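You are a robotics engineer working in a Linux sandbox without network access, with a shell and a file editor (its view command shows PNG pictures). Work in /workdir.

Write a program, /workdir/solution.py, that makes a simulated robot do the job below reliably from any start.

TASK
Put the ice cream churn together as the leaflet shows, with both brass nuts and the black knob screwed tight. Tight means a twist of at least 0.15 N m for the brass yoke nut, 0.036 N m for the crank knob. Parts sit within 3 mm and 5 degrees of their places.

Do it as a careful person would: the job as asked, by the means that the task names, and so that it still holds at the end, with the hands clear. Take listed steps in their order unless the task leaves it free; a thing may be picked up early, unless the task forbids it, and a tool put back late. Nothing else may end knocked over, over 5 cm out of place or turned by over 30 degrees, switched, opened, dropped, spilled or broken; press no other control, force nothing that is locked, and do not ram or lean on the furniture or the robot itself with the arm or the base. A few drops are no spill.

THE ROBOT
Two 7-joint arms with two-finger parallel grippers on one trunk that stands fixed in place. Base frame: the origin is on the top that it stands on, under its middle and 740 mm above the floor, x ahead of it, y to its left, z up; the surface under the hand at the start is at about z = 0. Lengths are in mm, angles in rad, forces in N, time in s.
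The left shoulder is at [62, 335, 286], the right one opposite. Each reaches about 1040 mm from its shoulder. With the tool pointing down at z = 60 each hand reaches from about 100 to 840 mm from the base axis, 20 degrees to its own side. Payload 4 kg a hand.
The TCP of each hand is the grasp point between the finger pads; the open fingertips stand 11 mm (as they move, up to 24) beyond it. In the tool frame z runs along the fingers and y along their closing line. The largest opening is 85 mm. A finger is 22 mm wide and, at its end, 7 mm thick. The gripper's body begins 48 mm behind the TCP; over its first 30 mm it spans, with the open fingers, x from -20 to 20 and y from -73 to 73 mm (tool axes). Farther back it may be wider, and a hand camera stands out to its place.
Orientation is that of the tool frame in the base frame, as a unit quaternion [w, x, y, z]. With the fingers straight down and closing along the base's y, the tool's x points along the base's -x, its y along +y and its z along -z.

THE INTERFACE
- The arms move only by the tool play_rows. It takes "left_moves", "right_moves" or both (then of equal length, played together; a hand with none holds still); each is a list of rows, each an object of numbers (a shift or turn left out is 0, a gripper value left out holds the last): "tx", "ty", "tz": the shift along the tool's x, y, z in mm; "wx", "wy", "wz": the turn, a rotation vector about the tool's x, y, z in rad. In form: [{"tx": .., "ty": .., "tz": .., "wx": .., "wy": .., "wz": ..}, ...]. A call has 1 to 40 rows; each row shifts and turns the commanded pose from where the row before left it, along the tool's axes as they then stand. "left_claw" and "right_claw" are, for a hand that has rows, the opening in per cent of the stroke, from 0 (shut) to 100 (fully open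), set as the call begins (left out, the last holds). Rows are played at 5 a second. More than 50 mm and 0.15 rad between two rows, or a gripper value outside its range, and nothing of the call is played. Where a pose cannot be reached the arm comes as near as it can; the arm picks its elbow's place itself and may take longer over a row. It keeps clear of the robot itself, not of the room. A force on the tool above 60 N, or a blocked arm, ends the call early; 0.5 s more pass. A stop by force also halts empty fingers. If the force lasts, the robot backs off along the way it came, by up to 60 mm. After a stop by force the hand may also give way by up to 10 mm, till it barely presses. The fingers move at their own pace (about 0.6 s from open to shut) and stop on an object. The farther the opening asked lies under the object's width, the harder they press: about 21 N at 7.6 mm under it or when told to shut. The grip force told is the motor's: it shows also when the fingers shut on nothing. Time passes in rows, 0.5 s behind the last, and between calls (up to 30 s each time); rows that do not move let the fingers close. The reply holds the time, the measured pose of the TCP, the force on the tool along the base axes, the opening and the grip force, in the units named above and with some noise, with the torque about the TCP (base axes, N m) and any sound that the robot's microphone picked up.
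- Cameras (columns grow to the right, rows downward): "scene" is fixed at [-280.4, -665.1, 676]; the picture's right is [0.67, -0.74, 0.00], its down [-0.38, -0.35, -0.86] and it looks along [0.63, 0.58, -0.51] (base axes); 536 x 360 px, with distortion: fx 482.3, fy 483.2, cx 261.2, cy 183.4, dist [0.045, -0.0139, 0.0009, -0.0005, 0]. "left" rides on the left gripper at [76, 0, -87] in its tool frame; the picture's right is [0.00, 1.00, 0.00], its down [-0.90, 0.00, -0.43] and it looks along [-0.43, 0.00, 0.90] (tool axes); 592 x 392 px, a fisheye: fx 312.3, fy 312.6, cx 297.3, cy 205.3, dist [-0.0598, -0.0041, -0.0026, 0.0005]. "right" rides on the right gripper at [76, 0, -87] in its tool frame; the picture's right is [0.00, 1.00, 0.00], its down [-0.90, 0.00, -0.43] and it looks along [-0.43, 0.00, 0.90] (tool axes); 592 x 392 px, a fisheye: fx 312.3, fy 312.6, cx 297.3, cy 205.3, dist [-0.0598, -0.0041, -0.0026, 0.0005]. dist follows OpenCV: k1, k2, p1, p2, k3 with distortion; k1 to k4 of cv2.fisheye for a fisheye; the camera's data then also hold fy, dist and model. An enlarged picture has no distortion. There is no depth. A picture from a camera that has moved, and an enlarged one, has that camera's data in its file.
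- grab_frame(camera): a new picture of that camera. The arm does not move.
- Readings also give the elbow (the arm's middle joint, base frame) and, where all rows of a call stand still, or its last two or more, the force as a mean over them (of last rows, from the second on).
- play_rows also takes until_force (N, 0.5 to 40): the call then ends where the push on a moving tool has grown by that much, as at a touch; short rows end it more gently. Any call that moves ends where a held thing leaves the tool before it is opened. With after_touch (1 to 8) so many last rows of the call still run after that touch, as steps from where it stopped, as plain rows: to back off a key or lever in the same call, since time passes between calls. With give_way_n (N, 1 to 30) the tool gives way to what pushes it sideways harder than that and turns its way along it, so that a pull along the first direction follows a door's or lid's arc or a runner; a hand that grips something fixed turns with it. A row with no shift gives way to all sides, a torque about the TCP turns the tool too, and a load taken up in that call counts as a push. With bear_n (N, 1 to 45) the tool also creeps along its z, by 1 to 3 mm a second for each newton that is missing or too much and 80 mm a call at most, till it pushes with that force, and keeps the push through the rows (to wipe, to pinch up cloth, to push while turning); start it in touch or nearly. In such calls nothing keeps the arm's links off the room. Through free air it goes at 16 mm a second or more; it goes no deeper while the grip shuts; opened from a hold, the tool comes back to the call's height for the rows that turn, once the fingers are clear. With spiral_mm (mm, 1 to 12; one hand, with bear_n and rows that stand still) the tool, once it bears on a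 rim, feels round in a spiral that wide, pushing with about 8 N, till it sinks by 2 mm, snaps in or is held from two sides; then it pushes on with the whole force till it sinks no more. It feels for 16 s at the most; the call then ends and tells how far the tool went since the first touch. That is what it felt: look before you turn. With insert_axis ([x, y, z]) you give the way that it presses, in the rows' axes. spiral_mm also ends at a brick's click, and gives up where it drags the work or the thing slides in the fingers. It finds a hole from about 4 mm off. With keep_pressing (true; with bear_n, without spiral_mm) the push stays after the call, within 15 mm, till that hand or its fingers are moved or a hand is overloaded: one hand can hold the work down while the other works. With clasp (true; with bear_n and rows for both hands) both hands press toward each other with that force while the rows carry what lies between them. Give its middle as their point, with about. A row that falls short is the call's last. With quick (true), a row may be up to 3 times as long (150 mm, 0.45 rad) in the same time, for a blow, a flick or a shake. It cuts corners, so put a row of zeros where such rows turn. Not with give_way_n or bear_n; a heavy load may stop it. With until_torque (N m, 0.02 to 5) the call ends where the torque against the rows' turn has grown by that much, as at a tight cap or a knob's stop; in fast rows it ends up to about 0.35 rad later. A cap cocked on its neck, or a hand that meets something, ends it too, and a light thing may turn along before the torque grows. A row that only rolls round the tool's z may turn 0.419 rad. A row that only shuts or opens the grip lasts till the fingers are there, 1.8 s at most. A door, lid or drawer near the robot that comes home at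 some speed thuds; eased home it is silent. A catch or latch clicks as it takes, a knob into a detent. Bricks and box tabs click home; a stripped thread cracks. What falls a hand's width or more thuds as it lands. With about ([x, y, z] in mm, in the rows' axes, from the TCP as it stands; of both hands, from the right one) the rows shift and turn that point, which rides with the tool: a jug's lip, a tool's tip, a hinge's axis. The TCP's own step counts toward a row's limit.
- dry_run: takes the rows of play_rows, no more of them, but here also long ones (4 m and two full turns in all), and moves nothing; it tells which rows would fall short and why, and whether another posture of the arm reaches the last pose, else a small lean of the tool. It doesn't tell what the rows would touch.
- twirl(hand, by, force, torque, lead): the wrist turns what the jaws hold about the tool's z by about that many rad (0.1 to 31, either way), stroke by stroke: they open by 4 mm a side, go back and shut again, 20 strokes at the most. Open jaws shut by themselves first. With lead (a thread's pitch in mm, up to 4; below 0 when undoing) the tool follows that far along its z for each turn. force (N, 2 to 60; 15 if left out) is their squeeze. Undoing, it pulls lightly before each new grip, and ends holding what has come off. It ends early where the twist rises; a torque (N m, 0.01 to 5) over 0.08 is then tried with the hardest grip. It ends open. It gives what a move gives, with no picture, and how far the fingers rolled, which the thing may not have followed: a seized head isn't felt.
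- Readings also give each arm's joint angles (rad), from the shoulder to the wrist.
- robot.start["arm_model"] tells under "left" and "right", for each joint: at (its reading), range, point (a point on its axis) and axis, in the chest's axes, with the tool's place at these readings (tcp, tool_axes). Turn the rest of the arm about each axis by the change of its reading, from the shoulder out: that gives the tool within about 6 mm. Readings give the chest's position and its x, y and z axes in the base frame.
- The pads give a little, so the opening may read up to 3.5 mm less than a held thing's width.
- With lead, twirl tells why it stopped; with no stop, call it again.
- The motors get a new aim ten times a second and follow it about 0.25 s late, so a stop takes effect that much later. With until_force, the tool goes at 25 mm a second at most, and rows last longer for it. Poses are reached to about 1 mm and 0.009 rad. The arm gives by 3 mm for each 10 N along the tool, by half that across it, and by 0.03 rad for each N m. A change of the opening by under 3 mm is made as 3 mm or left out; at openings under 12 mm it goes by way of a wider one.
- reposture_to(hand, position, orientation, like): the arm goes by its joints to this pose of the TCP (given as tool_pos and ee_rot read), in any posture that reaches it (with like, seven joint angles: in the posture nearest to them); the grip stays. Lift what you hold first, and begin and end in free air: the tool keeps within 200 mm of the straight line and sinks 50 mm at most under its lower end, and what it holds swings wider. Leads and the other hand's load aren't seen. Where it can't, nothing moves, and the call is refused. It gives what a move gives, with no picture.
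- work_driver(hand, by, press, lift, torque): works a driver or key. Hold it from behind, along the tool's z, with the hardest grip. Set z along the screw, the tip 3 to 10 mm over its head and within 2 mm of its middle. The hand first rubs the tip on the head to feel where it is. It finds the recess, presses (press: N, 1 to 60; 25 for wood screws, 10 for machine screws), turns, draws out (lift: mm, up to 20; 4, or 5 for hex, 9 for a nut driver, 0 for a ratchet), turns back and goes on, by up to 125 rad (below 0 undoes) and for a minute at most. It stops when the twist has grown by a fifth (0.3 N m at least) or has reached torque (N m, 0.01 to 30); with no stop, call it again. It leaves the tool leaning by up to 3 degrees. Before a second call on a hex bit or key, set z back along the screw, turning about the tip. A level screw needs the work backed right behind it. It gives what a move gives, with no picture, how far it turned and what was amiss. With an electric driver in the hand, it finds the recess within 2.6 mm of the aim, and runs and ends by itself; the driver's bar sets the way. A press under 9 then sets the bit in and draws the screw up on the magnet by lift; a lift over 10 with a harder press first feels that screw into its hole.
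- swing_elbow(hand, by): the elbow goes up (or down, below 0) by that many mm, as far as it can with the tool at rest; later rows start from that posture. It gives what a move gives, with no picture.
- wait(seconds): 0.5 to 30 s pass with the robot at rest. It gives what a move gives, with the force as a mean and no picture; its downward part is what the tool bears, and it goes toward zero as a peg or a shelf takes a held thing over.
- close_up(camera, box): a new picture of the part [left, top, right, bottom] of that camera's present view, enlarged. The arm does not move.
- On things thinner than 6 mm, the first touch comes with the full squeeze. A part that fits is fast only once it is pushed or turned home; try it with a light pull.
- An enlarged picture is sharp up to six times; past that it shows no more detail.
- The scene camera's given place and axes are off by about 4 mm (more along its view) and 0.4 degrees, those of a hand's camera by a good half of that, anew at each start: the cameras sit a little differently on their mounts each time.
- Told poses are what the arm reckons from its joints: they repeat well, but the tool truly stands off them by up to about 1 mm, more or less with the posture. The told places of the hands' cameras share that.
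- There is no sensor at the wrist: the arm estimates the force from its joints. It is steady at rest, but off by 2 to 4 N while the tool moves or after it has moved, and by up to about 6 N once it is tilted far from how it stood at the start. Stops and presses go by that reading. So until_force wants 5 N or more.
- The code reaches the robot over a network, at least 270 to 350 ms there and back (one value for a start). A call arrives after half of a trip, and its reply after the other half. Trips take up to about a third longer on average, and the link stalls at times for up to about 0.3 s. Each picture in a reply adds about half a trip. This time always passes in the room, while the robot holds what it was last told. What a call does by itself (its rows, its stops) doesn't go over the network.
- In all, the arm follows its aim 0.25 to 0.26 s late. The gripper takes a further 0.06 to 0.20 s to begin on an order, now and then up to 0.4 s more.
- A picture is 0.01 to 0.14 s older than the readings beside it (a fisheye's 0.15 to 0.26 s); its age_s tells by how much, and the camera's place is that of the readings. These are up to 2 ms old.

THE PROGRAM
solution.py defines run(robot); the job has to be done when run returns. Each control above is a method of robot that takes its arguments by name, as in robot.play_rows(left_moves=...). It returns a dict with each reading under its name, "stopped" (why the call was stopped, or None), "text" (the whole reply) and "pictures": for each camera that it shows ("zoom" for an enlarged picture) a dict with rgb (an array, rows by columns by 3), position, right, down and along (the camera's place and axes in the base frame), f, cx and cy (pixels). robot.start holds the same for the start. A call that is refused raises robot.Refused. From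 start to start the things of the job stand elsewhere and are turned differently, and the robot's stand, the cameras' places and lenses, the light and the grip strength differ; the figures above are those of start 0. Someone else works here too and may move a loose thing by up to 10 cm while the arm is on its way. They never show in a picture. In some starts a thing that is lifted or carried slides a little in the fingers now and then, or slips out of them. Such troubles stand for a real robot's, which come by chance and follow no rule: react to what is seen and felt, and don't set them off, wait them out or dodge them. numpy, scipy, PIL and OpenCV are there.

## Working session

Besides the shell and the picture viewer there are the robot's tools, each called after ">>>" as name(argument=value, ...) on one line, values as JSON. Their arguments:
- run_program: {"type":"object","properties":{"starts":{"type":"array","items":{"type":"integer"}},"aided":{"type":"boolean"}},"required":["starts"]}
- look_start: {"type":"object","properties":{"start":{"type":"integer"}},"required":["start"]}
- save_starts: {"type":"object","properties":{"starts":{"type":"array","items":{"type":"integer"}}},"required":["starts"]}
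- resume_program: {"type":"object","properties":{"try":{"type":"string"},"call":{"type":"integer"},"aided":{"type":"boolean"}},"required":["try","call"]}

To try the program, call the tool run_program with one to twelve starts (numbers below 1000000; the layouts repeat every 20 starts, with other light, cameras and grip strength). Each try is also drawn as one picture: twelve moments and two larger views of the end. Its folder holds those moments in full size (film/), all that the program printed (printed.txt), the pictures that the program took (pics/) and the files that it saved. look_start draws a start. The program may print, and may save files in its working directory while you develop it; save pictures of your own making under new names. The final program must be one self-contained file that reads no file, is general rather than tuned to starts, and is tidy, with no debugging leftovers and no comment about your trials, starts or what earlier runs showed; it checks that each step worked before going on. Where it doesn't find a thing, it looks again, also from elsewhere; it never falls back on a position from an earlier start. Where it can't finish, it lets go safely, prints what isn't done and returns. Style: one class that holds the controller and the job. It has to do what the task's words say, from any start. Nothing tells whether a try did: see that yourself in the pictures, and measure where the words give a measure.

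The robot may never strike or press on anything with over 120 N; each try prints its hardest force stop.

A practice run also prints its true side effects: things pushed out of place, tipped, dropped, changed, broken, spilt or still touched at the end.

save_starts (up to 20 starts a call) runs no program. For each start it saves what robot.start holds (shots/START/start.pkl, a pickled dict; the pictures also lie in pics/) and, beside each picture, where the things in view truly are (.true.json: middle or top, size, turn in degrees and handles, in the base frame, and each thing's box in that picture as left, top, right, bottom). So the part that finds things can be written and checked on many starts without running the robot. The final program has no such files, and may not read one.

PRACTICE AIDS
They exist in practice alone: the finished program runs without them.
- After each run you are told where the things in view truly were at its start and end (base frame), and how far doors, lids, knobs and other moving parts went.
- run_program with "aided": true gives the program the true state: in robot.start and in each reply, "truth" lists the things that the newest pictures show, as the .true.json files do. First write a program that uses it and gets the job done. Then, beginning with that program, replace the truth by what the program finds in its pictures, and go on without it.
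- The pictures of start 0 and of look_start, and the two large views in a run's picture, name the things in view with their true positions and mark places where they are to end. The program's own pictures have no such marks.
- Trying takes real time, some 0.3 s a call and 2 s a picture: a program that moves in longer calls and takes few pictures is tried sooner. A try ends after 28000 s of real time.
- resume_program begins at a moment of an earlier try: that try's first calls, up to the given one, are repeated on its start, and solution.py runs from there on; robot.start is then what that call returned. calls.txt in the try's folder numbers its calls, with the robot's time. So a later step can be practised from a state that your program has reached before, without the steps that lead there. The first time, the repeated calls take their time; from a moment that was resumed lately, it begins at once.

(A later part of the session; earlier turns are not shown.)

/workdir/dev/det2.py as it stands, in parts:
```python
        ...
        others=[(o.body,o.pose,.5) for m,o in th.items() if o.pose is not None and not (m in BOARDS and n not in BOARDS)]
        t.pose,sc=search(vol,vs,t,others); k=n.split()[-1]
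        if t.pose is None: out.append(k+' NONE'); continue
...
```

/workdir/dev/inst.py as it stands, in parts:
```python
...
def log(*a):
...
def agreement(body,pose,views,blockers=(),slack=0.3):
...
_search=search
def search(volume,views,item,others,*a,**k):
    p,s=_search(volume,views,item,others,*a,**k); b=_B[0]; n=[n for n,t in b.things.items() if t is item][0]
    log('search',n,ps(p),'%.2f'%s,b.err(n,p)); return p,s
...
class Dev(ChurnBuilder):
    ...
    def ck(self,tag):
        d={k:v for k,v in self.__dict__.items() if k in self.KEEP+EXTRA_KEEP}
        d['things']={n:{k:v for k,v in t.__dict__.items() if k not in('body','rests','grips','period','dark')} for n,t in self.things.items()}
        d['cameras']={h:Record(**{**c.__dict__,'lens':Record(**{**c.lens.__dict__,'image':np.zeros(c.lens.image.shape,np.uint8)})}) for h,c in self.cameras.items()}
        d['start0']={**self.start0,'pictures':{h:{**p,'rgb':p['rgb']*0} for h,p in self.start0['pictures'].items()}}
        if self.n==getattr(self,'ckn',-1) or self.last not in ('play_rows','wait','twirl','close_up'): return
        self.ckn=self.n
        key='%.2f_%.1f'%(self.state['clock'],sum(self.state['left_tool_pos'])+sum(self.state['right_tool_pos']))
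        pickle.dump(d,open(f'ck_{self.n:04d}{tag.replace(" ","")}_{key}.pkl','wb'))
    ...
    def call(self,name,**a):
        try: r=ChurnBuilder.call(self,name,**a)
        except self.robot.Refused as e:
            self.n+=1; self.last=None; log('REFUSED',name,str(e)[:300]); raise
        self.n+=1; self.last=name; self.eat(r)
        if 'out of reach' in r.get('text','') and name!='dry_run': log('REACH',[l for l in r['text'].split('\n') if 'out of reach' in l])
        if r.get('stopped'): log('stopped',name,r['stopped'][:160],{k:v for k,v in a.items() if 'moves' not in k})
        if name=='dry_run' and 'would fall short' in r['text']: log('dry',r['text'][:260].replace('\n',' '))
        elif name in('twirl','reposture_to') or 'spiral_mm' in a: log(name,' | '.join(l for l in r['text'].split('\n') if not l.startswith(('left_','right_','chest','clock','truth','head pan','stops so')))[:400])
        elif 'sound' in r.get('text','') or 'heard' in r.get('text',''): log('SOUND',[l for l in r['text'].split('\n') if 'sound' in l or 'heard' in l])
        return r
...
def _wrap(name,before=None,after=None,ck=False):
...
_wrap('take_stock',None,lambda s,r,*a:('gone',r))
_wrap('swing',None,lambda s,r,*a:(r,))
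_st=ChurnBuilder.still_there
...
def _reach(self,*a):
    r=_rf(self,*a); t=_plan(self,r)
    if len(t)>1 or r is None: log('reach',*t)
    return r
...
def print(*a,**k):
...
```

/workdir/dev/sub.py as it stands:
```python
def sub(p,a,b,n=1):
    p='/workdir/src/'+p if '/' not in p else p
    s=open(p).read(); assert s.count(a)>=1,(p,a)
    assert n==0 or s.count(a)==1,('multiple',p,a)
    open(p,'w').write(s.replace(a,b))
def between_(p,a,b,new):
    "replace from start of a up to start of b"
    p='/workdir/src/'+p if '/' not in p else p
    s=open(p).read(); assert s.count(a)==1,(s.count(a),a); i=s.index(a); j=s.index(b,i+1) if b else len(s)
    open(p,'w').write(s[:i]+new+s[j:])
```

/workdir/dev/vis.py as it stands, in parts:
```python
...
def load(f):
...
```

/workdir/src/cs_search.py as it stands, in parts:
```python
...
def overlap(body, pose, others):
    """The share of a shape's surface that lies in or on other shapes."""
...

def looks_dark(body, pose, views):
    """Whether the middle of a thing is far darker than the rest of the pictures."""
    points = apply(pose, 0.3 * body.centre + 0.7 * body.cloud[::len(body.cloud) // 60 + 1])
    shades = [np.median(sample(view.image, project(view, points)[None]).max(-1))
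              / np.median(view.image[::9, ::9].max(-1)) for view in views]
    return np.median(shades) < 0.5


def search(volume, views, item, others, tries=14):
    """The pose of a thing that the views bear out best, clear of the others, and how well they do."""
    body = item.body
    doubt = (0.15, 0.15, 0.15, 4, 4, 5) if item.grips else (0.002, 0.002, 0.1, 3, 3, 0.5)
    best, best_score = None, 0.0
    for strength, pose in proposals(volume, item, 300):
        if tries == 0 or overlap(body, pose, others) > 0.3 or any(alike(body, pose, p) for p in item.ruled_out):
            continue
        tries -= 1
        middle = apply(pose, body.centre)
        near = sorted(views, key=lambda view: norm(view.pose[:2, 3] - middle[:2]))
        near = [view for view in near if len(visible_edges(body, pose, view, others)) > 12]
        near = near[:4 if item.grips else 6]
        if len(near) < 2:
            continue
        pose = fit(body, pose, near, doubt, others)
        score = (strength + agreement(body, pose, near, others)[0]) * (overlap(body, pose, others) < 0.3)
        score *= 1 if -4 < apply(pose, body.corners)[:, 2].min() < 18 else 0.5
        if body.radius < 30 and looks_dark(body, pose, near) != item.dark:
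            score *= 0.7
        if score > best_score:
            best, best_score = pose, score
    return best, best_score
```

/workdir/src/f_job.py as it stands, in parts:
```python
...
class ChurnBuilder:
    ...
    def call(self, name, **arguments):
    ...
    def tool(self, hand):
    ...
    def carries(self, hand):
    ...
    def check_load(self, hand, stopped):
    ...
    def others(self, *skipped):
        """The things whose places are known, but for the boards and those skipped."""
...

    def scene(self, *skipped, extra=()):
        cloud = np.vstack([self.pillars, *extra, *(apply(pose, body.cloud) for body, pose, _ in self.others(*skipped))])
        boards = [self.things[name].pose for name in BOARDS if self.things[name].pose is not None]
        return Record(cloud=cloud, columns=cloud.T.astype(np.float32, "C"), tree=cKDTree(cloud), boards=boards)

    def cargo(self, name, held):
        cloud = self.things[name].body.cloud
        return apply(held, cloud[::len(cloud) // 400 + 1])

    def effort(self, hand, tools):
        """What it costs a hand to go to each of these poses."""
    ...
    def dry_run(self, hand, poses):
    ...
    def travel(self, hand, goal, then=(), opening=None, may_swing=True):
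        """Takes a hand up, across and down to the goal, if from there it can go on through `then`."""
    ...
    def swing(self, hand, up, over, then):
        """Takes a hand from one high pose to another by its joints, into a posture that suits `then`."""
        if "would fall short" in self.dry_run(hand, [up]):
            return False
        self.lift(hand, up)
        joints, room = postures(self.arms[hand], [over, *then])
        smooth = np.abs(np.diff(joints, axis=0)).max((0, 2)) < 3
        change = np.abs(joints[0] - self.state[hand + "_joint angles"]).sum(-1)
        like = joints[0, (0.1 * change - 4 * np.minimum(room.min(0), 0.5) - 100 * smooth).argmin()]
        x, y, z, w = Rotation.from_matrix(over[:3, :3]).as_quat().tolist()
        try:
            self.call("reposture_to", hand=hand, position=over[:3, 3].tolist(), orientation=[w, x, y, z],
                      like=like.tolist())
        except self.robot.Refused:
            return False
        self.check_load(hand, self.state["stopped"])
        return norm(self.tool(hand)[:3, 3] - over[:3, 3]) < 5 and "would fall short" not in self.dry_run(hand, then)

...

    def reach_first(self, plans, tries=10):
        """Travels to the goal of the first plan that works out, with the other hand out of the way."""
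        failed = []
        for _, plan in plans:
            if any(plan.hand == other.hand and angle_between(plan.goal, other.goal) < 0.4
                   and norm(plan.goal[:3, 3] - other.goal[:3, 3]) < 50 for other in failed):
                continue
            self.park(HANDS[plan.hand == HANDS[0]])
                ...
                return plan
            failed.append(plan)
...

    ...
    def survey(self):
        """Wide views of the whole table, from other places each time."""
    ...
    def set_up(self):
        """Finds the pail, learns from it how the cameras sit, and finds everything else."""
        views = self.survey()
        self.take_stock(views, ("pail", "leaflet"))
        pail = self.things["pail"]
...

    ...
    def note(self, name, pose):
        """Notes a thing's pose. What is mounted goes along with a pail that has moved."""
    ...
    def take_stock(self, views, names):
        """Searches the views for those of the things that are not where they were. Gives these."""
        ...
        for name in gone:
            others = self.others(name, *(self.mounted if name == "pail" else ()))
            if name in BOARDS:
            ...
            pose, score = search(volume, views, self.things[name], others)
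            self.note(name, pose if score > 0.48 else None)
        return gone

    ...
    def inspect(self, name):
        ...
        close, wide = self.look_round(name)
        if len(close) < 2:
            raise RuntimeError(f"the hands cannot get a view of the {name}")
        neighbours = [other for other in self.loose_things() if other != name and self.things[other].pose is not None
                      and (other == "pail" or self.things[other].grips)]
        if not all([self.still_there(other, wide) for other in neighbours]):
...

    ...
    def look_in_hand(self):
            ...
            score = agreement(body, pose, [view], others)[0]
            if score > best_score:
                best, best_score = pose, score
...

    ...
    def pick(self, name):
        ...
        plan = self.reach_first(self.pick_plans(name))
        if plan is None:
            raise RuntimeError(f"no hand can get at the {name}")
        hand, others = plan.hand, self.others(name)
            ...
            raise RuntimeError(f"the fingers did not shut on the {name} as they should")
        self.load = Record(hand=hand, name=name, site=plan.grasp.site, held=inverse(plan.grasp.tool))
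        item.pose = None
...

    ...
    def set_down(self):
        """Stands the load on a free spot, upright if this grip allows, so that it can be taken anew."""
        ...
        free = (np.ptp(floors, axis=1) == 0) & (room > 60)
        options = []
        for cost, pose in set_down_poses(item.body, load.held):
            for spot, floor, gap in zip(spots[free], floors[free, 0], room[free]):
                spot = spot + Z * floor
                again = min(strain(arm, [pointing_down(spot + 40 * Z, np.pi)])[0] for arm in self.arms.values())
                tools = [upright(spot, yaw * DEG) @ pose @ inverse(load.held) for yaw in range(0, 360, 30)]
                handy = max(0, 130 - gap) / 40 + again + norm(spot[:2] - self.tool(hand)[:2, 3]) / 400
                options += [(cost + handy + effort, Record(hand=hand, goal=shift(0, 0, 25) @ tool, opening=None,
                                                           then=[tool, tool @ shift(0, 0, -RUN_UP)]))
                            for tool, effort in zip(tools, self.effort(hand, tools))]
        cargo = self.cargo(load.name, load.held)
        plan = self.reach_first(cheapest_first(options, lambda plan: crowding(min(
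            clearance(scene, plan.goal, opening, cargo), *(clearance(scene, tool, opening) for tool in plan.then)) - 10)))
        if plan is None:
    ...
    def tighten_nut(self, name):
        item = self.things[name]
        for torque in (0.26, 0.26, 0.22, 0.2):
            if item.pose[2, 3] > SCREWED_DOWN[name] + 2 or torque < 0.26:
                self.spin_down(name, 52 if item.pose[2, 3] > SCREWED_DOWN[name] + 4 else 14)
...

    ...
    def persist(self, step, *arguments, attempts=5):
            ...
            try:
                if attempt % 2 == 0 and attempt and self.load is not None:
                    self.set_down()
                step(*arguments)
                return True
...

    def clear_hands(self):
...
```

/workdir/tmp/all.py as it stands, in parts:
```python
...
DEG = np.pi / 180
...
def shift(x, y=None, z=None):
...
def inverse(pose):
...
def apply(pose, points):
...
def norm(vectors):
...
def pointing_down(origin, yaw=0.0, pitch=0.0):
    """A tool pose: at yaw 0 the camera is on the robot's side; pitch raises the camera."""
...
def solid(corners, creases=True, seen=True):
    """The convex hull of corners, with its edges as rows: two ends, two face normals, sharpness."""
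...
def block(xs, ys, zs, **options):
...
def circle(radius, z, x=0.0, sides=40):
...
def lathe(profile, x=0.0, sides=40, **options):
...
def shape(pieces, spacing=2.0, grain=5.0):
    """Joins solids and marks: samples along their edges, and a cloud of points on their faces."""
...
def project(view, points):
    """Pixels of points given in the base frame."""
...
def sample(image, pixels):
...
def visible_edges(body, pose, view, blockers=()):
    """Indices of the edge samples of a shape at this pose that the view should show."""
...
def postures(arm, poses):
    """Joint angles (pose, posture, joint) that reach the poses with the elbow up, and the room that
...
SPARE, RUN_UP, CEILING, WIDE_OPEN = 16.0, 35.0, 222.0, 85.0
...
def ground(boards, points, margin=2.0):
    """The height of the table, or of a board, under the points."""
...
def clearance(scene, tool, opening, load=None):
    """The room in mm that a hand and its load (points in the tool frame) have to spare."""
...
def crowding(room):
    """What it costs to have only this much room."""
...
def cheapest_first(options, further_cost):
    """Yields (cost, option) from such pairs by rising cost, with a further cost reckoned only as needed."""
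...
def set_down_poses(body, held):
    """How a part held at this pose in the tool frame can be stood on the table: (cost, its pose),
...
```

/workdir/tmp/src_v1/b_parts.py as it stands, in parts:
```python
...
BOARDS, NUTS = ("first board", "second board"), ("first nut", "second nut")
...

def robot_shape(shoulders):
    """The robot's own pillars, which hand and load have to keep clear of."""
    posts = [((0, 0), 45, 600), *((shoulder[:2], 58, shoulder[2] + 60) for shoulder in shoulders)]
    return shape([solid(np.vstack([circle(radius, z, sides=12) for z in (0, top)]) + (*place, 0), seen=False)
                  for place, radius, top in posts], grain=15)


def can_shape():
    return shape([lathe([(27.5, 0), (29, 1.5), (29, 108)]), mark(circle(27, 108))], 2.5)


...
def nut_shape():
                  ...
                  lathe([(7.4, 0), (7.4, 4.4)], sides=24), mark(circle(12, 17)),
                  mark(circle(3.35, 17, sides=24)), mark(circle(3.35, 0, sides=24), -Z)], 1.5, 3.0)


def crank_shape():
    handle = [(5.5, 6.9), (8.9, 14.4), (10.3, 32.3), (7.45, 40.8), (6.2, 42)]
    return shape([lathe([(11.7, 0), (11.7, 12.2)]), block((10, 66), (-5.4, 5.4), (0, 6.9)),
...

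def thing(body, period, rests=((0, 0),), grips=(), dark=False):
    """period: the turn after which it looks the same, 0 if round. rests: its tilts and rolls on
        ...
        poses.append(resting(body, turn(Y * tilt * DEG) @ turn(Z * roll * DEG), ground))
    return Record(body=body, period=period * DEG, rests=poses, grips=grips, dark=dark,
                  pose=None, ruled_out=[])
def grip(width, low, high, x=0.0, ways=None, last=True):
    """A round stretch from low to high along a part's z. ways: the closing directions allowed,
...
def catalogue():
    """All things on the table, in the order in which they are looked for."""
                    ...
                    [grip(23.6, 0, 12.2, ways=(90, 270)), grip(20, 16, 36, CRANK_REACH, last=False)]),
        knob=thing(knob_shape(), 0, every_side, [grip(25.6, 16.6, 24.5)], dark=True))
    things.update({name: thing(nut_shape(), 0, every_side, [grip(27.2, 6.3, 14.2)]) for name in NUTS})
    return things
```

View /workdir/tmp/a.png

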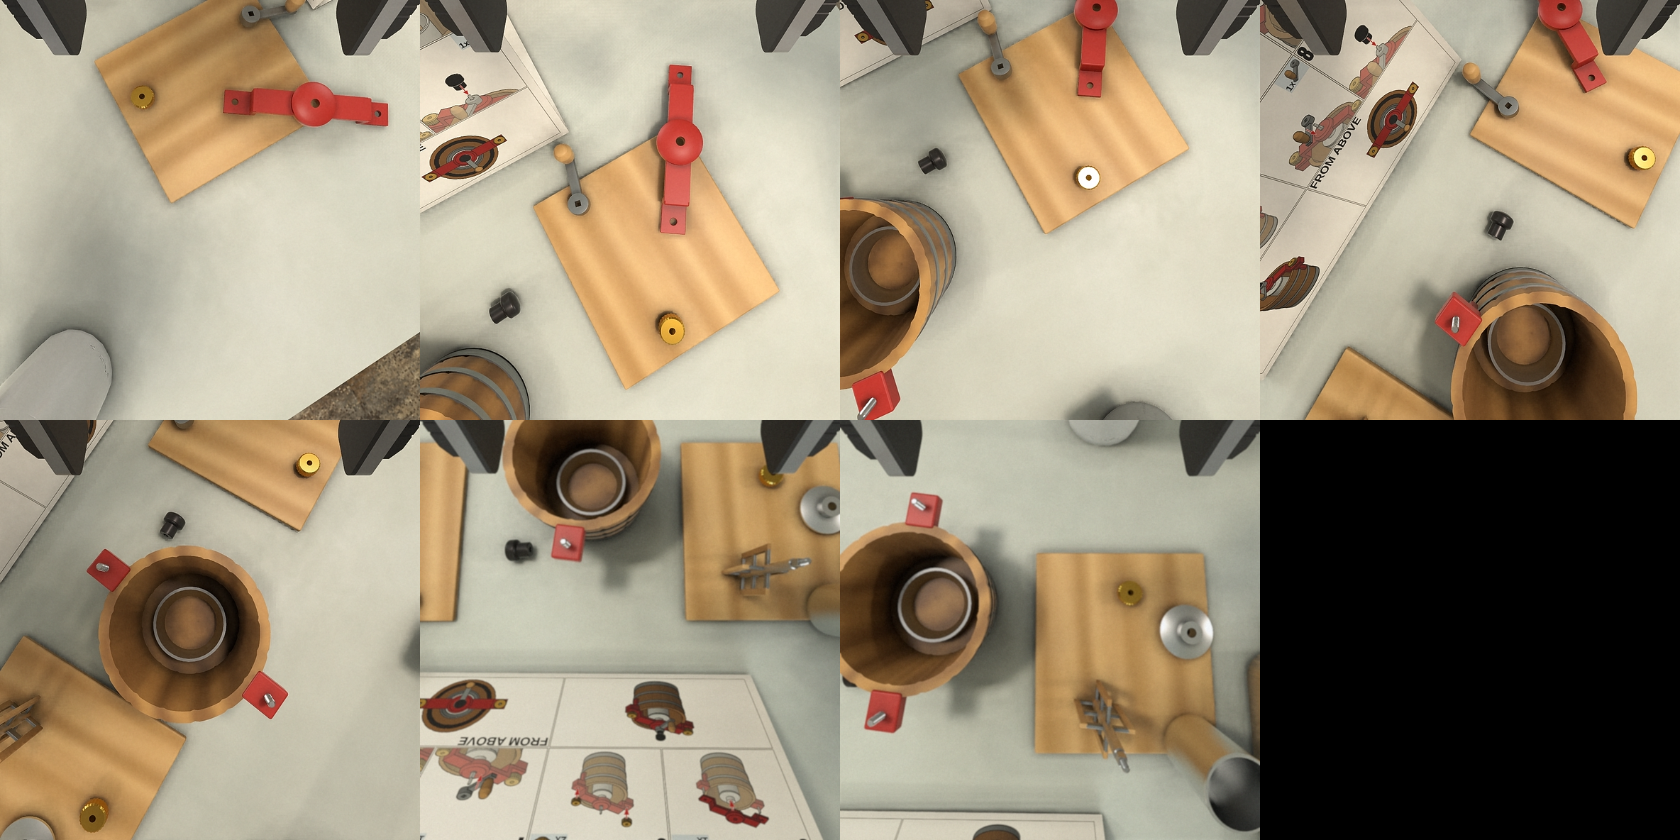

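```bash
cd /workdir; cat > tmp/e1.py <<'E'
exec(open('/workdir/dev/sub.py').read())
between_('b_parts.py','def robot_shape','def can_shape','''def robot_shape(shoulders):
    """The robot's trunk and the arms' pillars, which hand and load have to keep clear of."""
    pieces = [lathe([(50, 0), (50, 70)], sides=12), block((-118, 86), (-34, 34), (70, 104)),
              solid(np.vstack([circle(20, 100, sides=12), circle(28, 600, -135, 12)]))]
    pieces += [solid(np.vstack([circle(58, z, sides=12) for z in (0, height + 60)]) + (x, y, 0))
               for x, y, height in shoulders]
    return shape(pieces, 500, 15)


''')
sub('b_parts.py','grips=(), dark=False):','grips=(), colour=None):')
sub('b_parts.py','grips=grips, dark=dark,','grips=grips, colour=colour,')
sub('b_parts.py','dark=True))','"black"))')
sub('b_parts.py','[grip(27.2, 6.3, 14.2)]) for name','[grip(27.2, 6.3, 14.2)], "brass") for name')
sub('b_parts.py','''1.5, 3.0)



def board''','''1.5, 3.0)


def board''')
between_('cs_search.py','def looks_dark','def search','''def colour_of(body, pose, views):
    """Tells "black" if the middle of a thing is far darker than the rest, "brass" if it lacks blue."""
    points = apply(pose, 0.3 * body.centre + 0.7 * body.cloud[::len(body.cloud) // 60 + 1])
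    shades = [np.median(sample(view.image, project(view, points)[None])[0], axis=0)
              / np.median(view.image[::9, ::9].max(-1)) for view in views]
    red, _, blue = np.median(shades, axis=0)
    return "brass" if blue < 0.55 * red and red > 0.3 else "black" if red < 0.5 else None


''')
sub('cs_search.py','def search(volume, views, item, others, tries=14):','def search(volume, views, item, others, boards, tries=14):')
between_('cs_search.py','        score = (strength +','        if score > best_score','''        corners = apply(pose, body.corners)
        foot = (corners[:, 2] - ground(boards, corners, -4)).min()
        score = (strength + agreement(body, pose, near, others)[0]) * (overlap(body, pose, others) < 0.3)
        score *= 1 if -5 < foot < 14 else 0.5
        if item.colour and colour_of(body, pose, near) != item.colour:
            score *= 0.7
''')
# controller
between_('f_job.py','    def scene(self','    def cargo','''    def boards(self):
        return [self.things[name].pose for name in BOARDS if self.things[name].pose is not None]

    def scene(self, *skipped, extra=()):
        clouds = [apply(pose, body.cloud) for body, pose, _ in self.others(*skipped)]
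        cloud = np.vstack([self.pillars, *extra, *clouds])
        return Record(cloud=cloud, columns=cloud.T.astype(np.float32, "C"), tree=cKDTree(cloud), boards=self.boards())

''')
between_('f_job.py','            others = self.others(name, *(self.mounted if name == "pail"','            self.note(name, pose if score','''            item, others = self.things[name], self.others(name, *(self.mounted if name == "pail" else ()))
            if name in BOARDS:
                others += [(item.body, pose, 0.5) for pose in self.boards()]
            pose, score = search(volume, views, item, others, self.boards() if item.grips else ())
''')
between_('f_job.py','        x, y, z, w = Rotation.from_matrix(over','    def reach_first','''        return self.reposture(hand, over, like) and "would fall short" not in self.dry_run(hand, then)

    def reposture(self, hand, goal, like):
        x, y, z, w = Rotation.from_matrix(goal[:3, :3]).as_quat().tolist()
        try:
            self.call("reposture_to", hand=hand, position=goal[:3, 3].tolist(), orientation=[w, x, y, z],
                      like=like.tolist())
        except self.robot.Refused:
            return False
        self.check_load(hand, self.state["stopped"])
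        return norm(self.tool(hand)[:3, 3] - goal[:3, 3]) < 5

    def park(self, hand):
        """Takes a hand out of the way, to its own side, and there unwinds the arm's rolling joints."""
        if hand in self.parked or hand == self.holder:
            return
        side = np.sign(self.arms[hand].shoulder[1])
        for place, yaw in product(((300, 560, 390), (420, 520, 420)), (-150, 150, 90, -90)):
            goal = pointing_down(np.multiply(place, (1, side, 1)), side * yaw * DEG)
            if self.travel(hand, goal, opening=None if self.carries(hand) else WIDE_OPEN):
                plain = min(postures(self.arms[hand], [goal])[0][0], key=lambda joints: norm(joints[:6:2]))
                if norm((plain - self.state[hand + "_joint angles"])[:6:2]) > 1:
                    self.reposture(hand, goal, plain)
                self.parked.add(hand)
                return
        raise RuntimeError(f"the {hand} hand finds no way aside")

''')
sub('f_job.py','other.goal[:3, 3]) < 50 for','other.goal[:3, 3]) < 130 for')
sub('f_job.py','''        views = self.survey()
        self.take_stock(views, ("pail", "leaflet"))''','''        self.clear_hands()
        views = self.survey()
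        self.take_stock(views, ("pail", "leaflet"))''')
between_('f_job.py','''        if len(close) < 2:
            raise RuntimeError(f"the hands cannot get a view of the {name}")''','        neighbours =','''        if len(close) < 2:
            item.ruled_out, item.pose = [item.pose], None
            return False
''')
sub('f_job.py','held=inverse(plan.grasp.tool))','held=inverse(plan.grasp.tool), origin=pose)')
between_('f_job.py','''        plan = self.reach_first(cheapest_first(options, lambda plan: crowding(min(
            clearance(scene, plan.goal, opening, cargo)''','''        if plan is None:
            raise RuntimeError(f"there is no place''','''        plans = cheapest_first(options, lambda plan: crowding(min(
            clearance(scene, plan.goal, opening, cargo), *(clearance(scene, tool, opening) for tool in plan.then)) - 10))
        plan = self.reach_first(plans, 24) or self.reach_first([(0, plan_for(load.origin @ inverse(load.held)))])
''')
between_('f_job.py','''                options += [(cost + handy + effort, Record''','''        cargo = self.cargo(load.name, load.held)
        plans =''','''                efforts = self.effort(hand, tools)
                options += [(cost + handy + effort, plan_for(tool)) for tool, effort in zip(tools, efforts)]
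''')
sub('f_job.py','''        options = []
        for cost, pose in set_down_poses(item.body, load.held):''','''        options = []

        def plan_for(tool):
            return Record(hand=hand, goal=shift(0, 0, 25) @ tool, then=[tool, tool @ shift(0, 0, -RUN_UP)], opening=None)

        for cost, pose in set_down_poses(item.body, load.held):''')
sub('f_job.py','''                if attempt % 2 == 0 and attempt and self.load is not None:
                    self.set_down()
''','''                if attempt in (2, 4):
                    self.clear_hands()
''')
sub('f_job.py','(0.26, 0.26, 0.22, 0.2):','(0.25, 0.23, 0.21, 0.2):')
sub('f_job.py','or torque < 0.26:','or torque < 0.23:')
p='/workdir/dev/inst.py'
sub(p,"'grips','period','dark')","'grips','period','dark','colour')")
sub(p,"    if len(t)>1 or r is None: log('reach',*t)","    if len(t)>1 or r is None: log('reach',*t,r and np.round(self.state[r.hand+'_joint angles'],1))\n    elif abs(self.state[r.hand+'_joint angles'][0])>2 or abs(self.state[r.hand+'_joint angles'][2])>2: log('wound',r.hand,np.round(self.state[r.hand+'_joint angles'],1))")
sub(p,"_wrap('swing',None,lambda s,r,*a:(r,))","_wrap('reposture',lambda s,h,g,l:(h,np.round(s.state[h+'_joint angles'],1),'like',l),lambda s,r,h,*a:(r,np.round(s.state[h+'_joint angles'],1)))")
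sub(p,"elif name in('twirl','reposture_to') or","elif name=='twirl' or")
E
python3 tmp/e1.py; sed -i 's/t.pose,sc=search(vol,vs,t,others)/t.pose,sc=search(vol,vs,t,others,[th[m].pose for m in BOARDS if t.grips and th[m].pose is not None])/' dev/det2.py; cat dev/det1.py | head -30; cat > tmp/t4.py <<'E'
__name__='x'; exec(open('/workdir/dev/det1.py').read())
for s in (0,1,3,6,7,11,12,13,16,17):
    vs,tr=survey(s); P=pickle.load(open(f'tmp/poses{s}.pkl','rb')); th=catalogue(); out=[]
    for n in ('knob',)+NUTS+('cover','crank'):
        body,pose=th[n].body,P[n]; m=apply(pose,body.centre)
        near=sorted(vs,key=lambda v:norm(v.pose[:2,3]-m[:2])); near=[v for v in near if len(visible_edges(body,pose,v))>12][:4]
        points = apply(pose, 0.3 * body.centre + 0.7 * body.cloud[::len(body.cloud) // 60 + 1])
        sh=np.array([np.median(sample(view.image, project(view, points)[None])[0], axis=0)/ np.median(view.image[::9, ::9].max(-1)) for view in near])
        r,g,b=np.median(sh,axis=0); out.append(f'{n[:6]} {r:.2f} {b/r:.2f} {colour_of(body,pose,near)}')
    print(s,' | '.join(out))
E
python3 tmp/t4.py
```

```text
exec(open('/workdir/dev/env.py').read())
SH=dict(pail=pail_shape(),leaflet=leaflet_shape(),basket=basket_shape(),board=board_shape(),yoke=yoke_shape(),can=can_shape(),dasher=dasher_shape(),cover=cover_shape(),crank=crank_shape(),nut=nut_shape(),knob=knob_shape())
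NM=dict(pail='ice cream pail',leaflet='churn leaflet',basket='ironing basket',board='churn board',can='cream can',dasher='ice cream dasher',cover='can cover',yoke='churn yoke',crank='ice cream crank',nut='brass yoke nut',knob='crank knob')
R=dict(pail=[(0,0)],leaflet=[(0,0)],basket=[(0,0)],board=[(0,0)],can=[(0,0),(90,0)],dasher=[(0,0),(90,45),(90,0),(40,0),(40,45),(60,0),(60,45)],cover=[(0,0),(180,0),(14,0)],yoke=[(0,0),(180,0),(65,90)],crank=[(0,0),(90,90),(90,-90)],nut=[(0,0),(180,0),(90,0)],knob=[(0,0),(180,0),(90,0)])
PER=dict(pail=180,leaflet=360,basket=180,board=180,can=0,dasher=90,cover=0,yoke=180,crank=360,nut=0,knob=0)
def survey(s):
    d=f'runs/024_start{s}'
    vs=[load(f) for f in sorted(glob.glob(d+'/s_*.pkl'))]
    t=[t for t in json.load(open(f'shots/{s}/pics/000_scene.true.json'))['things']]
    tr=dict((x['name']+str(k),x) for k,x in enumerate(t))
    for v in vs:
        for n,x in v.truth.items():
            if not any(norm(np.array(x['centre'])-y['centre'])<5 for y in tr.values()): tr[n]=x
    P=[x for x in tr.values() if x['name']=='ice cream pail'][0]; P=upright((*P['centre'][:2],0),P['yaw']*DEG)
    for h in HANDS:
        cs=[load(f) for f in sorted(glob.glob(d+f'/c_{h}*.pkl'))]
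        _,off=calibrate(SH['pail'],P,cs)
        for v in vs:
            if v.hand==h: v.pose=v.told@off
    return vs,list(tr.values())
def nearest(vs,p,n=4):
    vs=[v for v in vs if in_picture(v,project(v,p[None]))[0]]
    return sorted(vs,key=lambda v:norm(v.pose[:2,3]-p[:2]))[:n]
if __name__=='__main__':
  for s in sys.argv[1].split(','):
    vs,tr=survey(int(s)); t0=time.time(); vol=edge_volume(vs); print('start',s,'vol',time.time()-t0)
    for n,b in SH.items():
        t0=time.time()
        rests=[resting(b,turn(Y*a*DEG)@turn(Z*r*DEG),g) for a,r in R[n] for g in ((0,) if n in('pail','leaflet','basket','board') else (0,9))]
        if n=='leaflet': rests=[resting(b,np.eye(4))]
0 knob 0.27 0.94 black | first  0.95 0.30 brass | second 0.94 0.28 brass | cover 0.79 0.97 None | crank 0.72 0.84 None
1 knob 0.29 0.77 black | first  0.91 0.38 brass | second 0.87 0.24 brass | cover 0.84 0.87 None | crank 0.65 0.74 None
3 knob 0.25 0.88 black | first  1.26 0.31 brass | second 0.94 0.26 brass | cover 0.89 0.93 None | crank 0.62 0.80 None
6 knob 0.31 0.86 black | first  1.16 0.30 brass | second 0.84 0.25 brass | cover 0.85 0.92 None | crank 0.74 0.73 None
7 knob 0.27 0.81 black | first  0.94 0.26 brass | second 0.78 0.25 brass | cover 0.79 0.91 None | crank 0.69 0.74 None
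11 knob 0.29 0.76 black | first  0.79 0.22 brass | second 0.94 0.30 brass | cover 0.85 0.86 None | crank 0.68 0.67 None
12 knob 0.24 0.95 black | first  1.13 0.31 brass | second 0.82 0.29 brass | cover 0.83 0.98 None | crank 0.68 0.79 None
13 knob 0.28 0.86 black | first  1.34 0.58 None | second 0.81 0.25 brass | cover 0.83 0.89 None | crank 0.69 0.74 None
16 knob 0.26 0.83 black | first  1.39 0.35 brass | second 0.81 0.25 brass | cover 0.91 0.90 None | crank 0.63 0.76 None
17 knob 0.25 0.84 black | first  1.32 0.50 brass | second 0.85 0.26 brass | cover 0.93 0.93 None | crank 0.61 0.65 None
```

```bash
cd /workdir; cat > tmp/e1.py <<'E'
exec(open('/workdir/dev/sub.py').read())
between_('cs_search.py','    red, _, blue = np.median(shades','def search','''    red, _, blue = np.transpose(shades)
    return "black" if np.median(red) < 0.45 else "brass" if (blue / red).min() < 0.42 else None


''')
sub('/workdir/tmp/t4.py',"{b/r:.2f}","{(sh[:,2]/sh[:,0]).min():.2f}")
E
python3 tmp/e1.py; python3 tmp/t4.py; python3 dev/det2.py 17,13; python3 dev/plan1.py 1,3,6,11; dev/build.sh dev/inst.py
```

```text
0 knob 0.27 0.92 black | first  0.95 0.27 brass | second 0.94 0.26 brass | cover 0.79 0.95 None | crank 0.72 0.84 None
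1 knob 0.29 0.72 black | first  0.91 0.23 brass | second 0.87 0.23 brass | cover 0.84 0.86 None | crank 0.65 0.71 None
3 knob 0.25 0.85 black | first  1.26 0.24 brass | second 0.94 0.24 brass | cover 0.89 0.92 None | crank 0.62 0.75 None
6 knob 0.31 0.50 black | first  1.16 0.25 brass | second 0.84 0.24 brass | cover 0.85 0.90 None | crank 0.74 0.70 None
7 knob 0.27 0.78 black | first  0.94 0.26 brass | second 0.78 0.24 brass | cover 0.79 0.90 None | crank 0.69 0.60 None
11 knob 0.29 0.75 black | first  0.79 0.21 brass | second 0.94 0.21 brass | cover 0.85 0.84 None | crank 0.68 0.65 None
12 knob 0.24 0.93 black | first  1.13 0.27 brass | second 0.82 0.27 brass | cover 0.83 0.97 None | crank 0.68 0.79 None
13 knob 0.28 0.84 black | first  1.34 0.24 brass | second 0.81 0.23 brass | cover 0.83 0.87 None | crank 0.69 0.70 None
16 knob 0.26 0.80 black | first  1.39 0.24 brass | second 0.81 0.23 brass | cover 0.91 0.90 None | crank 0.63 0.75 None
17 knob 0.25 0.81 black | first  1.32 0.26 brass | second 0.85 0.23 brass | cover 0.93 0.92 None | crank 0.61 0.63 None
17 50s pail 0.99; leaflet 0.76 E3; basket 0.60 E32; board 1.02; board 0.90; yoke 1.02; can 0.98; dasher 0.66; cover 1.13; crank 0.96 L13; knob 0.87 L100; nut 1.07; nut 0.80
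13 52s pail 1.01; leaflet 0.75; basket 0.71 E33; board 0.94; board 0.92; yoke 0.97; can 0.95; dasher 0.80 L90; cover 1.00; crank 0.95; knob 1.00; nut 0.99; nut 0.84
1 can 2.0l; dasher 9.7l p-45 STAGE el85; cover 5.4r p-15; yoke 2.4r p15; first nut 4.5l p-15; second nut 3.8r p15; crank 9.5r STAGE el89; knob 2.3l | holder 1.1 ('left', array([-0.6, -0.6, -0.4]), np.float64(-0.9))
3 can 17.5l p105 STAGE el57 3s; dasher 0.6l; cover 4.5l p15; yoke 1.8l; first nut 1.8l; second nut 4.6l p30; crank 3.6l; knob 1.7l | holder 0.6 ('left', array([-0.5, -0.8, -0.3]), np.float64(1.0))
6 can 10.0l p-60 STAGE el60; dasher 0.8l; cover 3.4r; yoke 1.3r; first nut 2.2l; second nut 2.2l; crank 3.4r; knob 17.2r p-135 STAGE el43 | holder 0.8 ('left', array([-0.5, -0.8, -0.3]), np.float64(1.0))
11 can 10.0l p-60 STAGE el61; dasher 1.0l; cover 3.4r; yoke 1.3r; first nut 2.0l; second nut 2.4l; crank 4.0r; knob 2.0l | holder 0.8 ('left', array([-0.5, -0.8, -0.3]), np.float64(1.0))
1906 solution.py
```

>>> run_program(starts=[1,3,6,17,11,8], aided=true)

```text
start 1: the program ran to its end; ended at 1349 s after 848 calls; force stops 0; side effects: none; picture: runs/028_start1/film.png
truly, at the start (base frame, mm): ice cream pail middle [212.0, 7.0, 72.0], turned -161.0 degrees; cream can middle [310.0, 269.0, 63.0], turned 20.0 degrees; ice cream dasher middle [432.0, 188.0, 77.0], turned -84.0 degrees; can cover middle [169.0, 299.0, 21.0], turned -108.0 degrees; churn yoke middle [306.0, -290.0, 23.0], turned -178.0 degrees; ice cream crank middle [382.0, -194.0, 21.0], turned 88.0 degrees; brass yoke nut middle [242.0, 162.0, 18.0], turned 6.0 degrees; brass yoke nut middle [184.0, -134.0, 18.0], turned -19.0 degrees; crank knob middle [222.0, -224.0, 24.0], turned 79.0 degrees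; churn leaflet middle [516.0, 10.0, 133.0], turned -90.0 degrees; right churn board middle [254.0, -222.0, 5.0], turned -91.0 degrees; left churn board middle [255.0, 245.0, 5.0], turned -90.0 degrees
truly, at the end (base frame, mm): ice cream pail middle [212.0, 7.0, 72.0], turned -161.0 degrees; cream can middle [212.0, 8.0, 68.0], turned 18.0 degrees; ice cream dasher middle [211.0, 8.0, 101.0], turned -55.0 degrees; can cover middle [211.0, 8.0, 128.0], turned -105.0 degrees; churn yoke middle [212.0, 8.0, 140.0], turned 156.0 degrees; ice cream crank middle [382.0, -194.0, 21.0], turned 88.0 degrees; brass yoke nut middle [242.0, 162.0, 18.0], turned 6.0 degrees; brass yoke nut middle [460.0, 321.0, 9.0], turned 156.0 degrees; crank knob middle [222.0, -224.0, 24.0], turned 79.0 degrees; small yellow t-shirt middle [383.0, 480.0, 38.0], its own corners (two of the hem, then the upper outer ends) [[383.0, 468.0, 27.0], [397.0, 486.0, 5.0], [324.0, 502.0, 5.0], [465.0, 520.0, 7.0]], the middle of its top edge [390.0, 541.0, 5.0], 18% lying open; ironing basket middle [380.0, 487.0, 23.0], turned 0.0 degrees
Setback: the place for the first nut is not where it was.
Setback: the place for the first nut is not where it was.
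Setback: the place for the first nut is not where it was.
Setback: the place for the first nut is not where it was.
Setback: the place for the first nut is not where it was.
Not done: screw on the first nut; screw on the second nut; screw on the first nut; mount the crank; screw on the knob; set the crank across the yoke.
calls 848 clock 1349.0 real 938

start 3: the program ran to its end; ended at 2071 s after 991 calls; force stops 0; side effects: none; picture: runs/028_start3/film.png
truly, at the start (base frame, mm): ice cream pail middle [322.0, 132.0, 72.0], turned 12.0 degrees; cream can middle [536.0, 450.0, 29.0], turned 96.0 degrees; ice cream dasher middle [396.0, 314.0, 92.0], turned -124.0 degrees; can cover middle [250.0, 402.0, 21.0], turned -130.0 degrees; churn yoke middle [345.0, -176.0, 27.0], turned 2.0 degrees; ice cream crank middle [402.0, -15.0, 30.0], turned 9.0 degrees; brass yoke nut middle [268.0, 256.0, 18.0], turned -139.0 degrees; brass yoke nut middle [291.0, -47.0, 18.0], turned -111.0 degrees; crank knob middle [280.0, -108.0, 24.0], turned -88.0 degrees; right churn board middle [341.0, -116.0, 5.0], turned -88.0 degrees; churn leaflet middle [599.0, 134.0, 133.0], turned -89.0 degrees; left churn board middle [355.0, 345.0, 5.0], turned -90.0 degrees; small yellow t-shirt middle [483.0, 580.0, 38.0], its own corners (two of the hem, then the upper outer ends) [[483.0, 568.0, 27.0], [497.0, 586.0, 5.0], [424.0, 602.0, 5.0], [565.0, 620.0, 7.0]], the middle of its top edge [490.0, 641.0, 5.0], 18% lying open; ironing basket middle [480.0, 587.0, 23.0], turned 0.0 degrees
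truly, at the end (base frame, mm): ice cream pail middle [322.0, 132.0, 72.0], turned 11.0 degrees; cream can middle [322.0, 133.0, 68.0], turned 66.0 degrees; ice cream dasher middle [321.0, 133.0, 102.0], turned 8.0 degrees; can cover middle [322.0, 133.0, 128.0], turned -120.0 degrees; churn yoke middle [322.0, 133.0, 142.0], turned 11.0 degrees; ice cream crank middle [316.0, 160.0, 180.0], turned 101.0 degrees; brass yoke nut middle [408.0, 150.0, 138.0], turned 156.0 degrees; brass yoke nut middle [236.0, 115.0, 138.0], turned 132.0 degrees; crank knob middle [321.0, 133.0, 186.0], turned 174.0 degrees; small yellow t-shirt middle [483.0, 580.0, 38.0], its own corners (two of the hem, then the upper outer ends) [[483.0, 568.0, 27.0], [497.0, 586.0, 5.0], [424.0, 602.0, 5.0], [565.0, 621.0, 7.0]], the middle of its top edge [490.0, 641.0, 5.0], 18% lying open; ironing basket middle [480.0, 587.0, 23.0], turned 0.0 degrees; left churn board middle [355.0, 345.0, 5.0], turned -90.0 degrees
[ WARN:0@285.692] global loadsave.cpp:1063 imwrite_ Unsupported depth image for selected encoder is fallbacked to CV_8U.
The churn is put together.
calls 991 clock 2070.1 real 1319

start 6: the program ran to its end; ended at 2250 s after 1073 calls; force stops 0; side effects: none; picture: runs/028_start6/film.png
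truly, at the start (base frame, mm): ice cream pail middle [353.0, 65.0, 72.0], turned -177.0 degrees; cream can middle [546.0, 335.0, 28.0], turned -80.0 degrees; ice cream dasher middle [379.0, 373.0, 92.0], turned 33.0 degrees; can cover middle [261.0, 236.0, 21.0], turned -100.0 degrees; churn yoke middle [430.0, -248.0, 23.0], turned -24.0 degrees; ice cream crank middle [391.0, -136.0, 30.0], turned 0.0 degrees; brass yoke nut middle [337.0, 276.0, 18.0], turned 129.0 degrees; brass yoke nut middle [281.0, -153.0, 18.0], turned 168.0 degrees; crank knob middle [362.0, -21.0, 15.0], turned -165.0 degrees; left churn board middle [355.0, 295.0, 5.0], turned -90.0 degrees; right churn board middle [352.0, -166.0, 5.0], turned -90.0 degrees; churn leaflet middle [615.0, 60.0, 133.0], turned -90.0 degrees; small yellow t-shirt middle [483.0, 529.0, 38.0], its own corners (two of the hem, then the upper outer ends) [[483.0, 518.0, 27.0], [497.0, 536.0, 5.0], [424.0, 552.0, 5.0], [565.0, 570.0, 7.0]], the middle of its top edge [490.0, 591.0, 5.0], 18% lying open; ironing basket middle [480.0, 537.0, 23.0], turned 0.0 degrees
truly, at the end (base frame, mm): ice cream pail middle [353.0, 65.0, 72.0], turned -177.0 degrees; cream can middle [354.0, 66.0, 68.0], turned -71.0 degrees; ice cream dasher middle [355.0, 66.0, 102.0], turned -94.0 degrees; can cover middle [354.0, 66.0, 128.0], turned -102.0 degrees; churn yoke middle [355.0, 66.0, 142.0], turned 3.0 degrees; ice cream crank middle [357.0, 39.0, 180.0], turned -87.0 degrees; brass yoke nut middle [266.0, 61.0, 138.0], turned 16.0 degrees; brass yoke nut middle [441.0, 69.0, 138.0], turned 51.0 degrees; crank knob middle [355.0, 66.0, 186.0], turned -106.0 degrees; small yellow t-shirt middle [483.0, 529.0, 38.0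], its own corners (two of the hem, then the upper outer ends) [[483.0, 518.0, 27.0], [497.0, 536.0, 5.0], [424.0, 552.0, 5.0], [565.0, 570.0, 7.0]], the middle of its top edge [490.0, 591.0, 5.0], 18% lying open; ironing basket middle [480.0, 537.0, 23.0], turned 0.0 degrees
[ WARN:0@296.875] global loadsave.cpp:1063 imwrite_ Unsupported depth image for selected encoder is fallbacked to CV_8U.
The churn is put together.
calls 1073 clock 2250.2 real 1431

start 17: the program ran to its end; ended at 1663 s after 1104 calls; force stops 0; side effects: none; picture: runs/028_start17/film.png
truly, at the start (base frame, mm): ice cream pail middle [305.0, 135.0, 72.0], turned 173.0 degrees; cream can middle [453.0, 415.0, 63.0], turned -55.0 degrees; ice cream dasher middle [412.0, 312.0, 92.0], turned 84.0 degrees; can cover middle [335.0, 415.0, 21.0], turned -179.0 degrees; churn yoke middle [444.0, -208.0, 23.0], turned -34.0 degrees; ice cream crank middle [470.0, -81.0, 30.0], turned -13.0 degrees; brass yoke nut middle [292.0, 352.0, 18.0], turned 85.0 degrees; brass yoke nut middle [277.0, -100.0, 18.0], turned -45.0 degrees; crank knob middle [383.0, 48.0, 13.0], turned 48.0 degrees; left churn board middle [355.0, 345.0, 5.0], turned -90.0 degrees; small yellow t-shirt middle [483.0, 580.0, 38.0], its own corners (two of the hem, then the upper outer ends) [[483.0, 568.0, 27.0], [497.0, 586.0, 5.0], [424.0, 602.0, 5.0], [565.0, 620.0, 7.0]], the middle of its top edge [490.0, 641.0, 5.0], 18% lying open; right churn board middle [355.0, -125.0, 5.0], turned -90.0 degrees; ironing basket middle [480.0, 587.0, 23.0], turned 0.0 degrees; churn leaflet middle [620.0, 106.0, 133.0], turned -91.0 degrees
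truly, at the end (base frame, mm): ice cream pail middle [306.0, 135.0, 72.0], turned 173.0 degrees; cream can middle [306.0, 135.0, 68.0], turned -59.0 degrees; ice cream dasher middle [305.0, 135.0, 101.0], turned 80.0 degrees; can cover middle [305.0, 135.0, 128.0], turned -172.0 degrees; churn yoke middle [305.0, 136.0, 142.0], turned -8.0 degrees; ice cream crank middle [333.0, 130.0, 180.0], turned -10.0 degrees; brass yoke nut middle [218.0, 146.0, 138.0], turned 44.0 degrees; brass yoke nut middle [393.0, 123.0, 138.0], turned 5.0 degrees; crank knob middle [380.0, 321.0, 24.0], turned -139.0 degrees; left churn board middle [355.0, 345.0, 5.0], turned -90.0 degrees; small yellow t-shirt middle [483.0, 580.0, 38.0], its own corners (two of the hem, then the upper outer ends) [[483.0, 568.0, 27.0], [497.0, 586.0, 5.0], [424.0, 602.0, 5.0], [565.0, 620.0, 7.0]], the middle of its top edge [490.0, 641.0, 5.0], 18% lying open; ironing basket middle [480.0, 587.0, 23.0], turned 0.0 degrees; churn leaflet middle [620.0, 106.0, 133.0], turned -91.0 degrees
Setback: the left hand finds no way aside.
Setback: the left hand finds no way aside.
Setback: the left hand finds no way aside.
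Setback: the left hand finds no way aside.
Setback: the left hand finds no way aside.
Setback: the left hand finds no way aside.
Setback: the left hand finds no way aside.
Setback: the left hand finds no way aside.
Not done: screw on the knob; set the crank across the yoke.
calls 1104 clock 1572.7 real 1130

start 11: the program ran to its end; ended at 2564 s after 2264 calls; force stops 0; side effects: ic crank is still touched; picture: runs/028_start11/film.png
truly, at the start (base frame, mm): ice cream pail middle [330.0, 49.0, 72.0], turned -178.0 degrees; cream can middle [537.0, 354.0, 28.0], turned -82.0 degrees; ice cream dasher middle [458.0, 230.0, 92.0], turned 62.0 degrees; can cover middle [265.0, 243.0, 21.0], turned -171.0 degrees; churn yoke middle [426.0, -237.0, 23.0], turned -19.0 degrees; ice cream crank middle [473.0, -117.0, 29.0], turned -52.0 degrees; brass yoke nut middle [345.0, 258.0, 18.0], turned 39.0 degrees; brass yoke nut middle [281.0, -210.0, 18.0], turned -145.0 degrees; crank knob middle [262.0, -150.0, 24.0], turned 114.0 degrees; right churn board middle [355.0, -175.0, 5.0], turned -90.0 degrees; churn leaflet middle [616.0, 81.0, 133.0], turned -90.0 degrees; left churn board middle [355.0, 295.0, 5.0], turned -90.0 degrees; small yellow t-shirt middle [483.0, 529.0, 38.0], its own corners (two of the hem, then the upper outer ends) [[483.0, 518.0, 27.0], [497.0, 536.0, 5.0], [424.0, 552.0, 5.0], [565.0, 570.0, 7.0]], the middle of its top edge [490.0, 591.0, 5.0], 18% lying open
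truly, at the end (base frame, mm): ice cream pail middle [331.0, 49.0, 72.0], turned -178.0 degrees; cream can middle [331.0, 50.0, 68.0], turned 164.0 degrees; ice cream dasher middle [331.0, 49.0, 101.0], turned 60.0 degrees; can cover middle [331.0, 50.0, 128.0], turned -170.0 degrees; churn yoke middle [331.0, 49.0, 142.0], turned 3.0 degrees; ice cream crank middle [473.0, -118.0, 29.0], turned -52.0 degrees; brass yoke nut middle [418.0, 52.0, 138.0], turned 128.0 degrees; brass yoke nut middle [243.0, 46.0, 138.0], turned 149.0 degrees; crank knob middle [262.0, -150.0, 24.0], turned 114.0 degrees; right churn board middle [355.0, -175.0, 5.0], turned -90.0 degrees; churn leaflet middle [616.0, 81.0, 133.0], turned -90.0 degrees; left churn board middle [355.0, 295.0, 5.0], turned -90.0 degrees
[ WARN:0@286.020] global loadsave.cpp:1063 imwrite_ Unsupported depth image for selected encoder is fallbacked to CV_8U.
Setback: the yoke slipped out of the fingers.
Setback: the second nut slipped out of the fingers.
Setback: the second nut is not to be found.
Setback: the second nut is not to be found.
Setback: there is no place to put the crank down.
Setback: there is no place to put the crank down.
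Setback: there is no place to put the crank down.
Setback: there is no place to put the crank down.
Setback: there is no place to put the crank down.
Setback: there is no place to put the crank down.
Setback: there is no place to put the crank down.
Setback: there is no place to put the crank down.
Not done: mount the crank; screw on the knob; set the crank across the yoke.
calls 2264 clock 2169.7 real 1613

start 8: the program ran to its end; ended at 2133 s after 970 calls; force stops 0; side effects: none; picture: runs/028_start8/film.png
truly, at the start (base frame, mm): ice cream pail middle [160.0, 55.0, 72.0], turned 84.0 degrees; cream can middle [357.0, 381.0, 63.0], turned 93.0 degrees; ice cream dasher middle [302.0, 220.0, 92.0], turned 9.0 degrees; can cover middle [188.0, 352.0, 21.0], turned -59.0 degrees; churn yoke middle [323.0, -283.0, 23.0], turned 61.0 degrees; ice cream crank middle [299.0, -104.0, 30.0], turned 76.0 degrees; brass yoke nut middle [239.0, 235.0, 18.0], turned 20.0 degrees; brass yoke nut middle [172.0, -112.0, 18.0], turned -113.0 degrees; crank knob middle [216.0, -187.0, 24.0], turned -72.0 degrees; churn leaflet middle [502.0, 97.0, 133.0], turned -90.0 degrees; left churn board middle [255.0, 295.0, 5.0], turned -90.0 degrees; right churn board middle [255.0, -182.0, 5.0], turned -90.0 degrees; small yellow t-shirt middle [383.0, 529.0, 38.0], its own corners (two of the hem, then the upper outer ends) [[383.0, 518.0, 27.0], [397.0, 536.0, 5.0], [324.0, 552.0, 5.0], [465.0, 570.0, 7.0]], the middle of its top edge [390.0, 591.0, 5.0], 18% lying open; ironing basket middle [380.0, 537.0, 23.0], turned 0.0 degrees
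truly, at the end (base frame, mm): ice cream pail middle [160.0, 55.0, 72.0], turned 83.0 degrees; cream can middle [160.0, 54.0, 68.0], turned 95.0 degrees; ice cream dasher middle [160.0, 55.0, 102.0], turned -101.0 degrees; can cover middle [160.0, 55.0, 128.0], turned -81.0 degrees; churn yoke middle [159.0, 55.0, 142.0], turned 83.0 degrees; ice cream crank middle [186.0, 52.0, 180.0], turned -6.0 degrees; brass yoke nut middle [170.0, 142.0, 138.0], turned -60.0 degrees; brass yoke nut middle [150.0, -33.0, 138.0], turned -42.0 degrees; crank knob middle [160.0, 55.0, 186.0], turned -54.0 degrees; small yellow t-shirt middle [383.0, 529.0, 38.0], its own corners (two of the hem, then the upper outer ends) [[383.0, 518.0, 27.0], [397.0, 536.0, 5.0], [324.0, 552.0, 5.0], [465.0, 570.0, 7.0]], the middle of its top edge [390.0, 591.0, 5.0], 18% lying open; ironing basket middle [380.0, 537.0, 23.0], turned 0.0 degrees
Setback: the right arm stopped short: out of reach.
The churn is put together.
calls 970 clock 2133.2 real 1384
```

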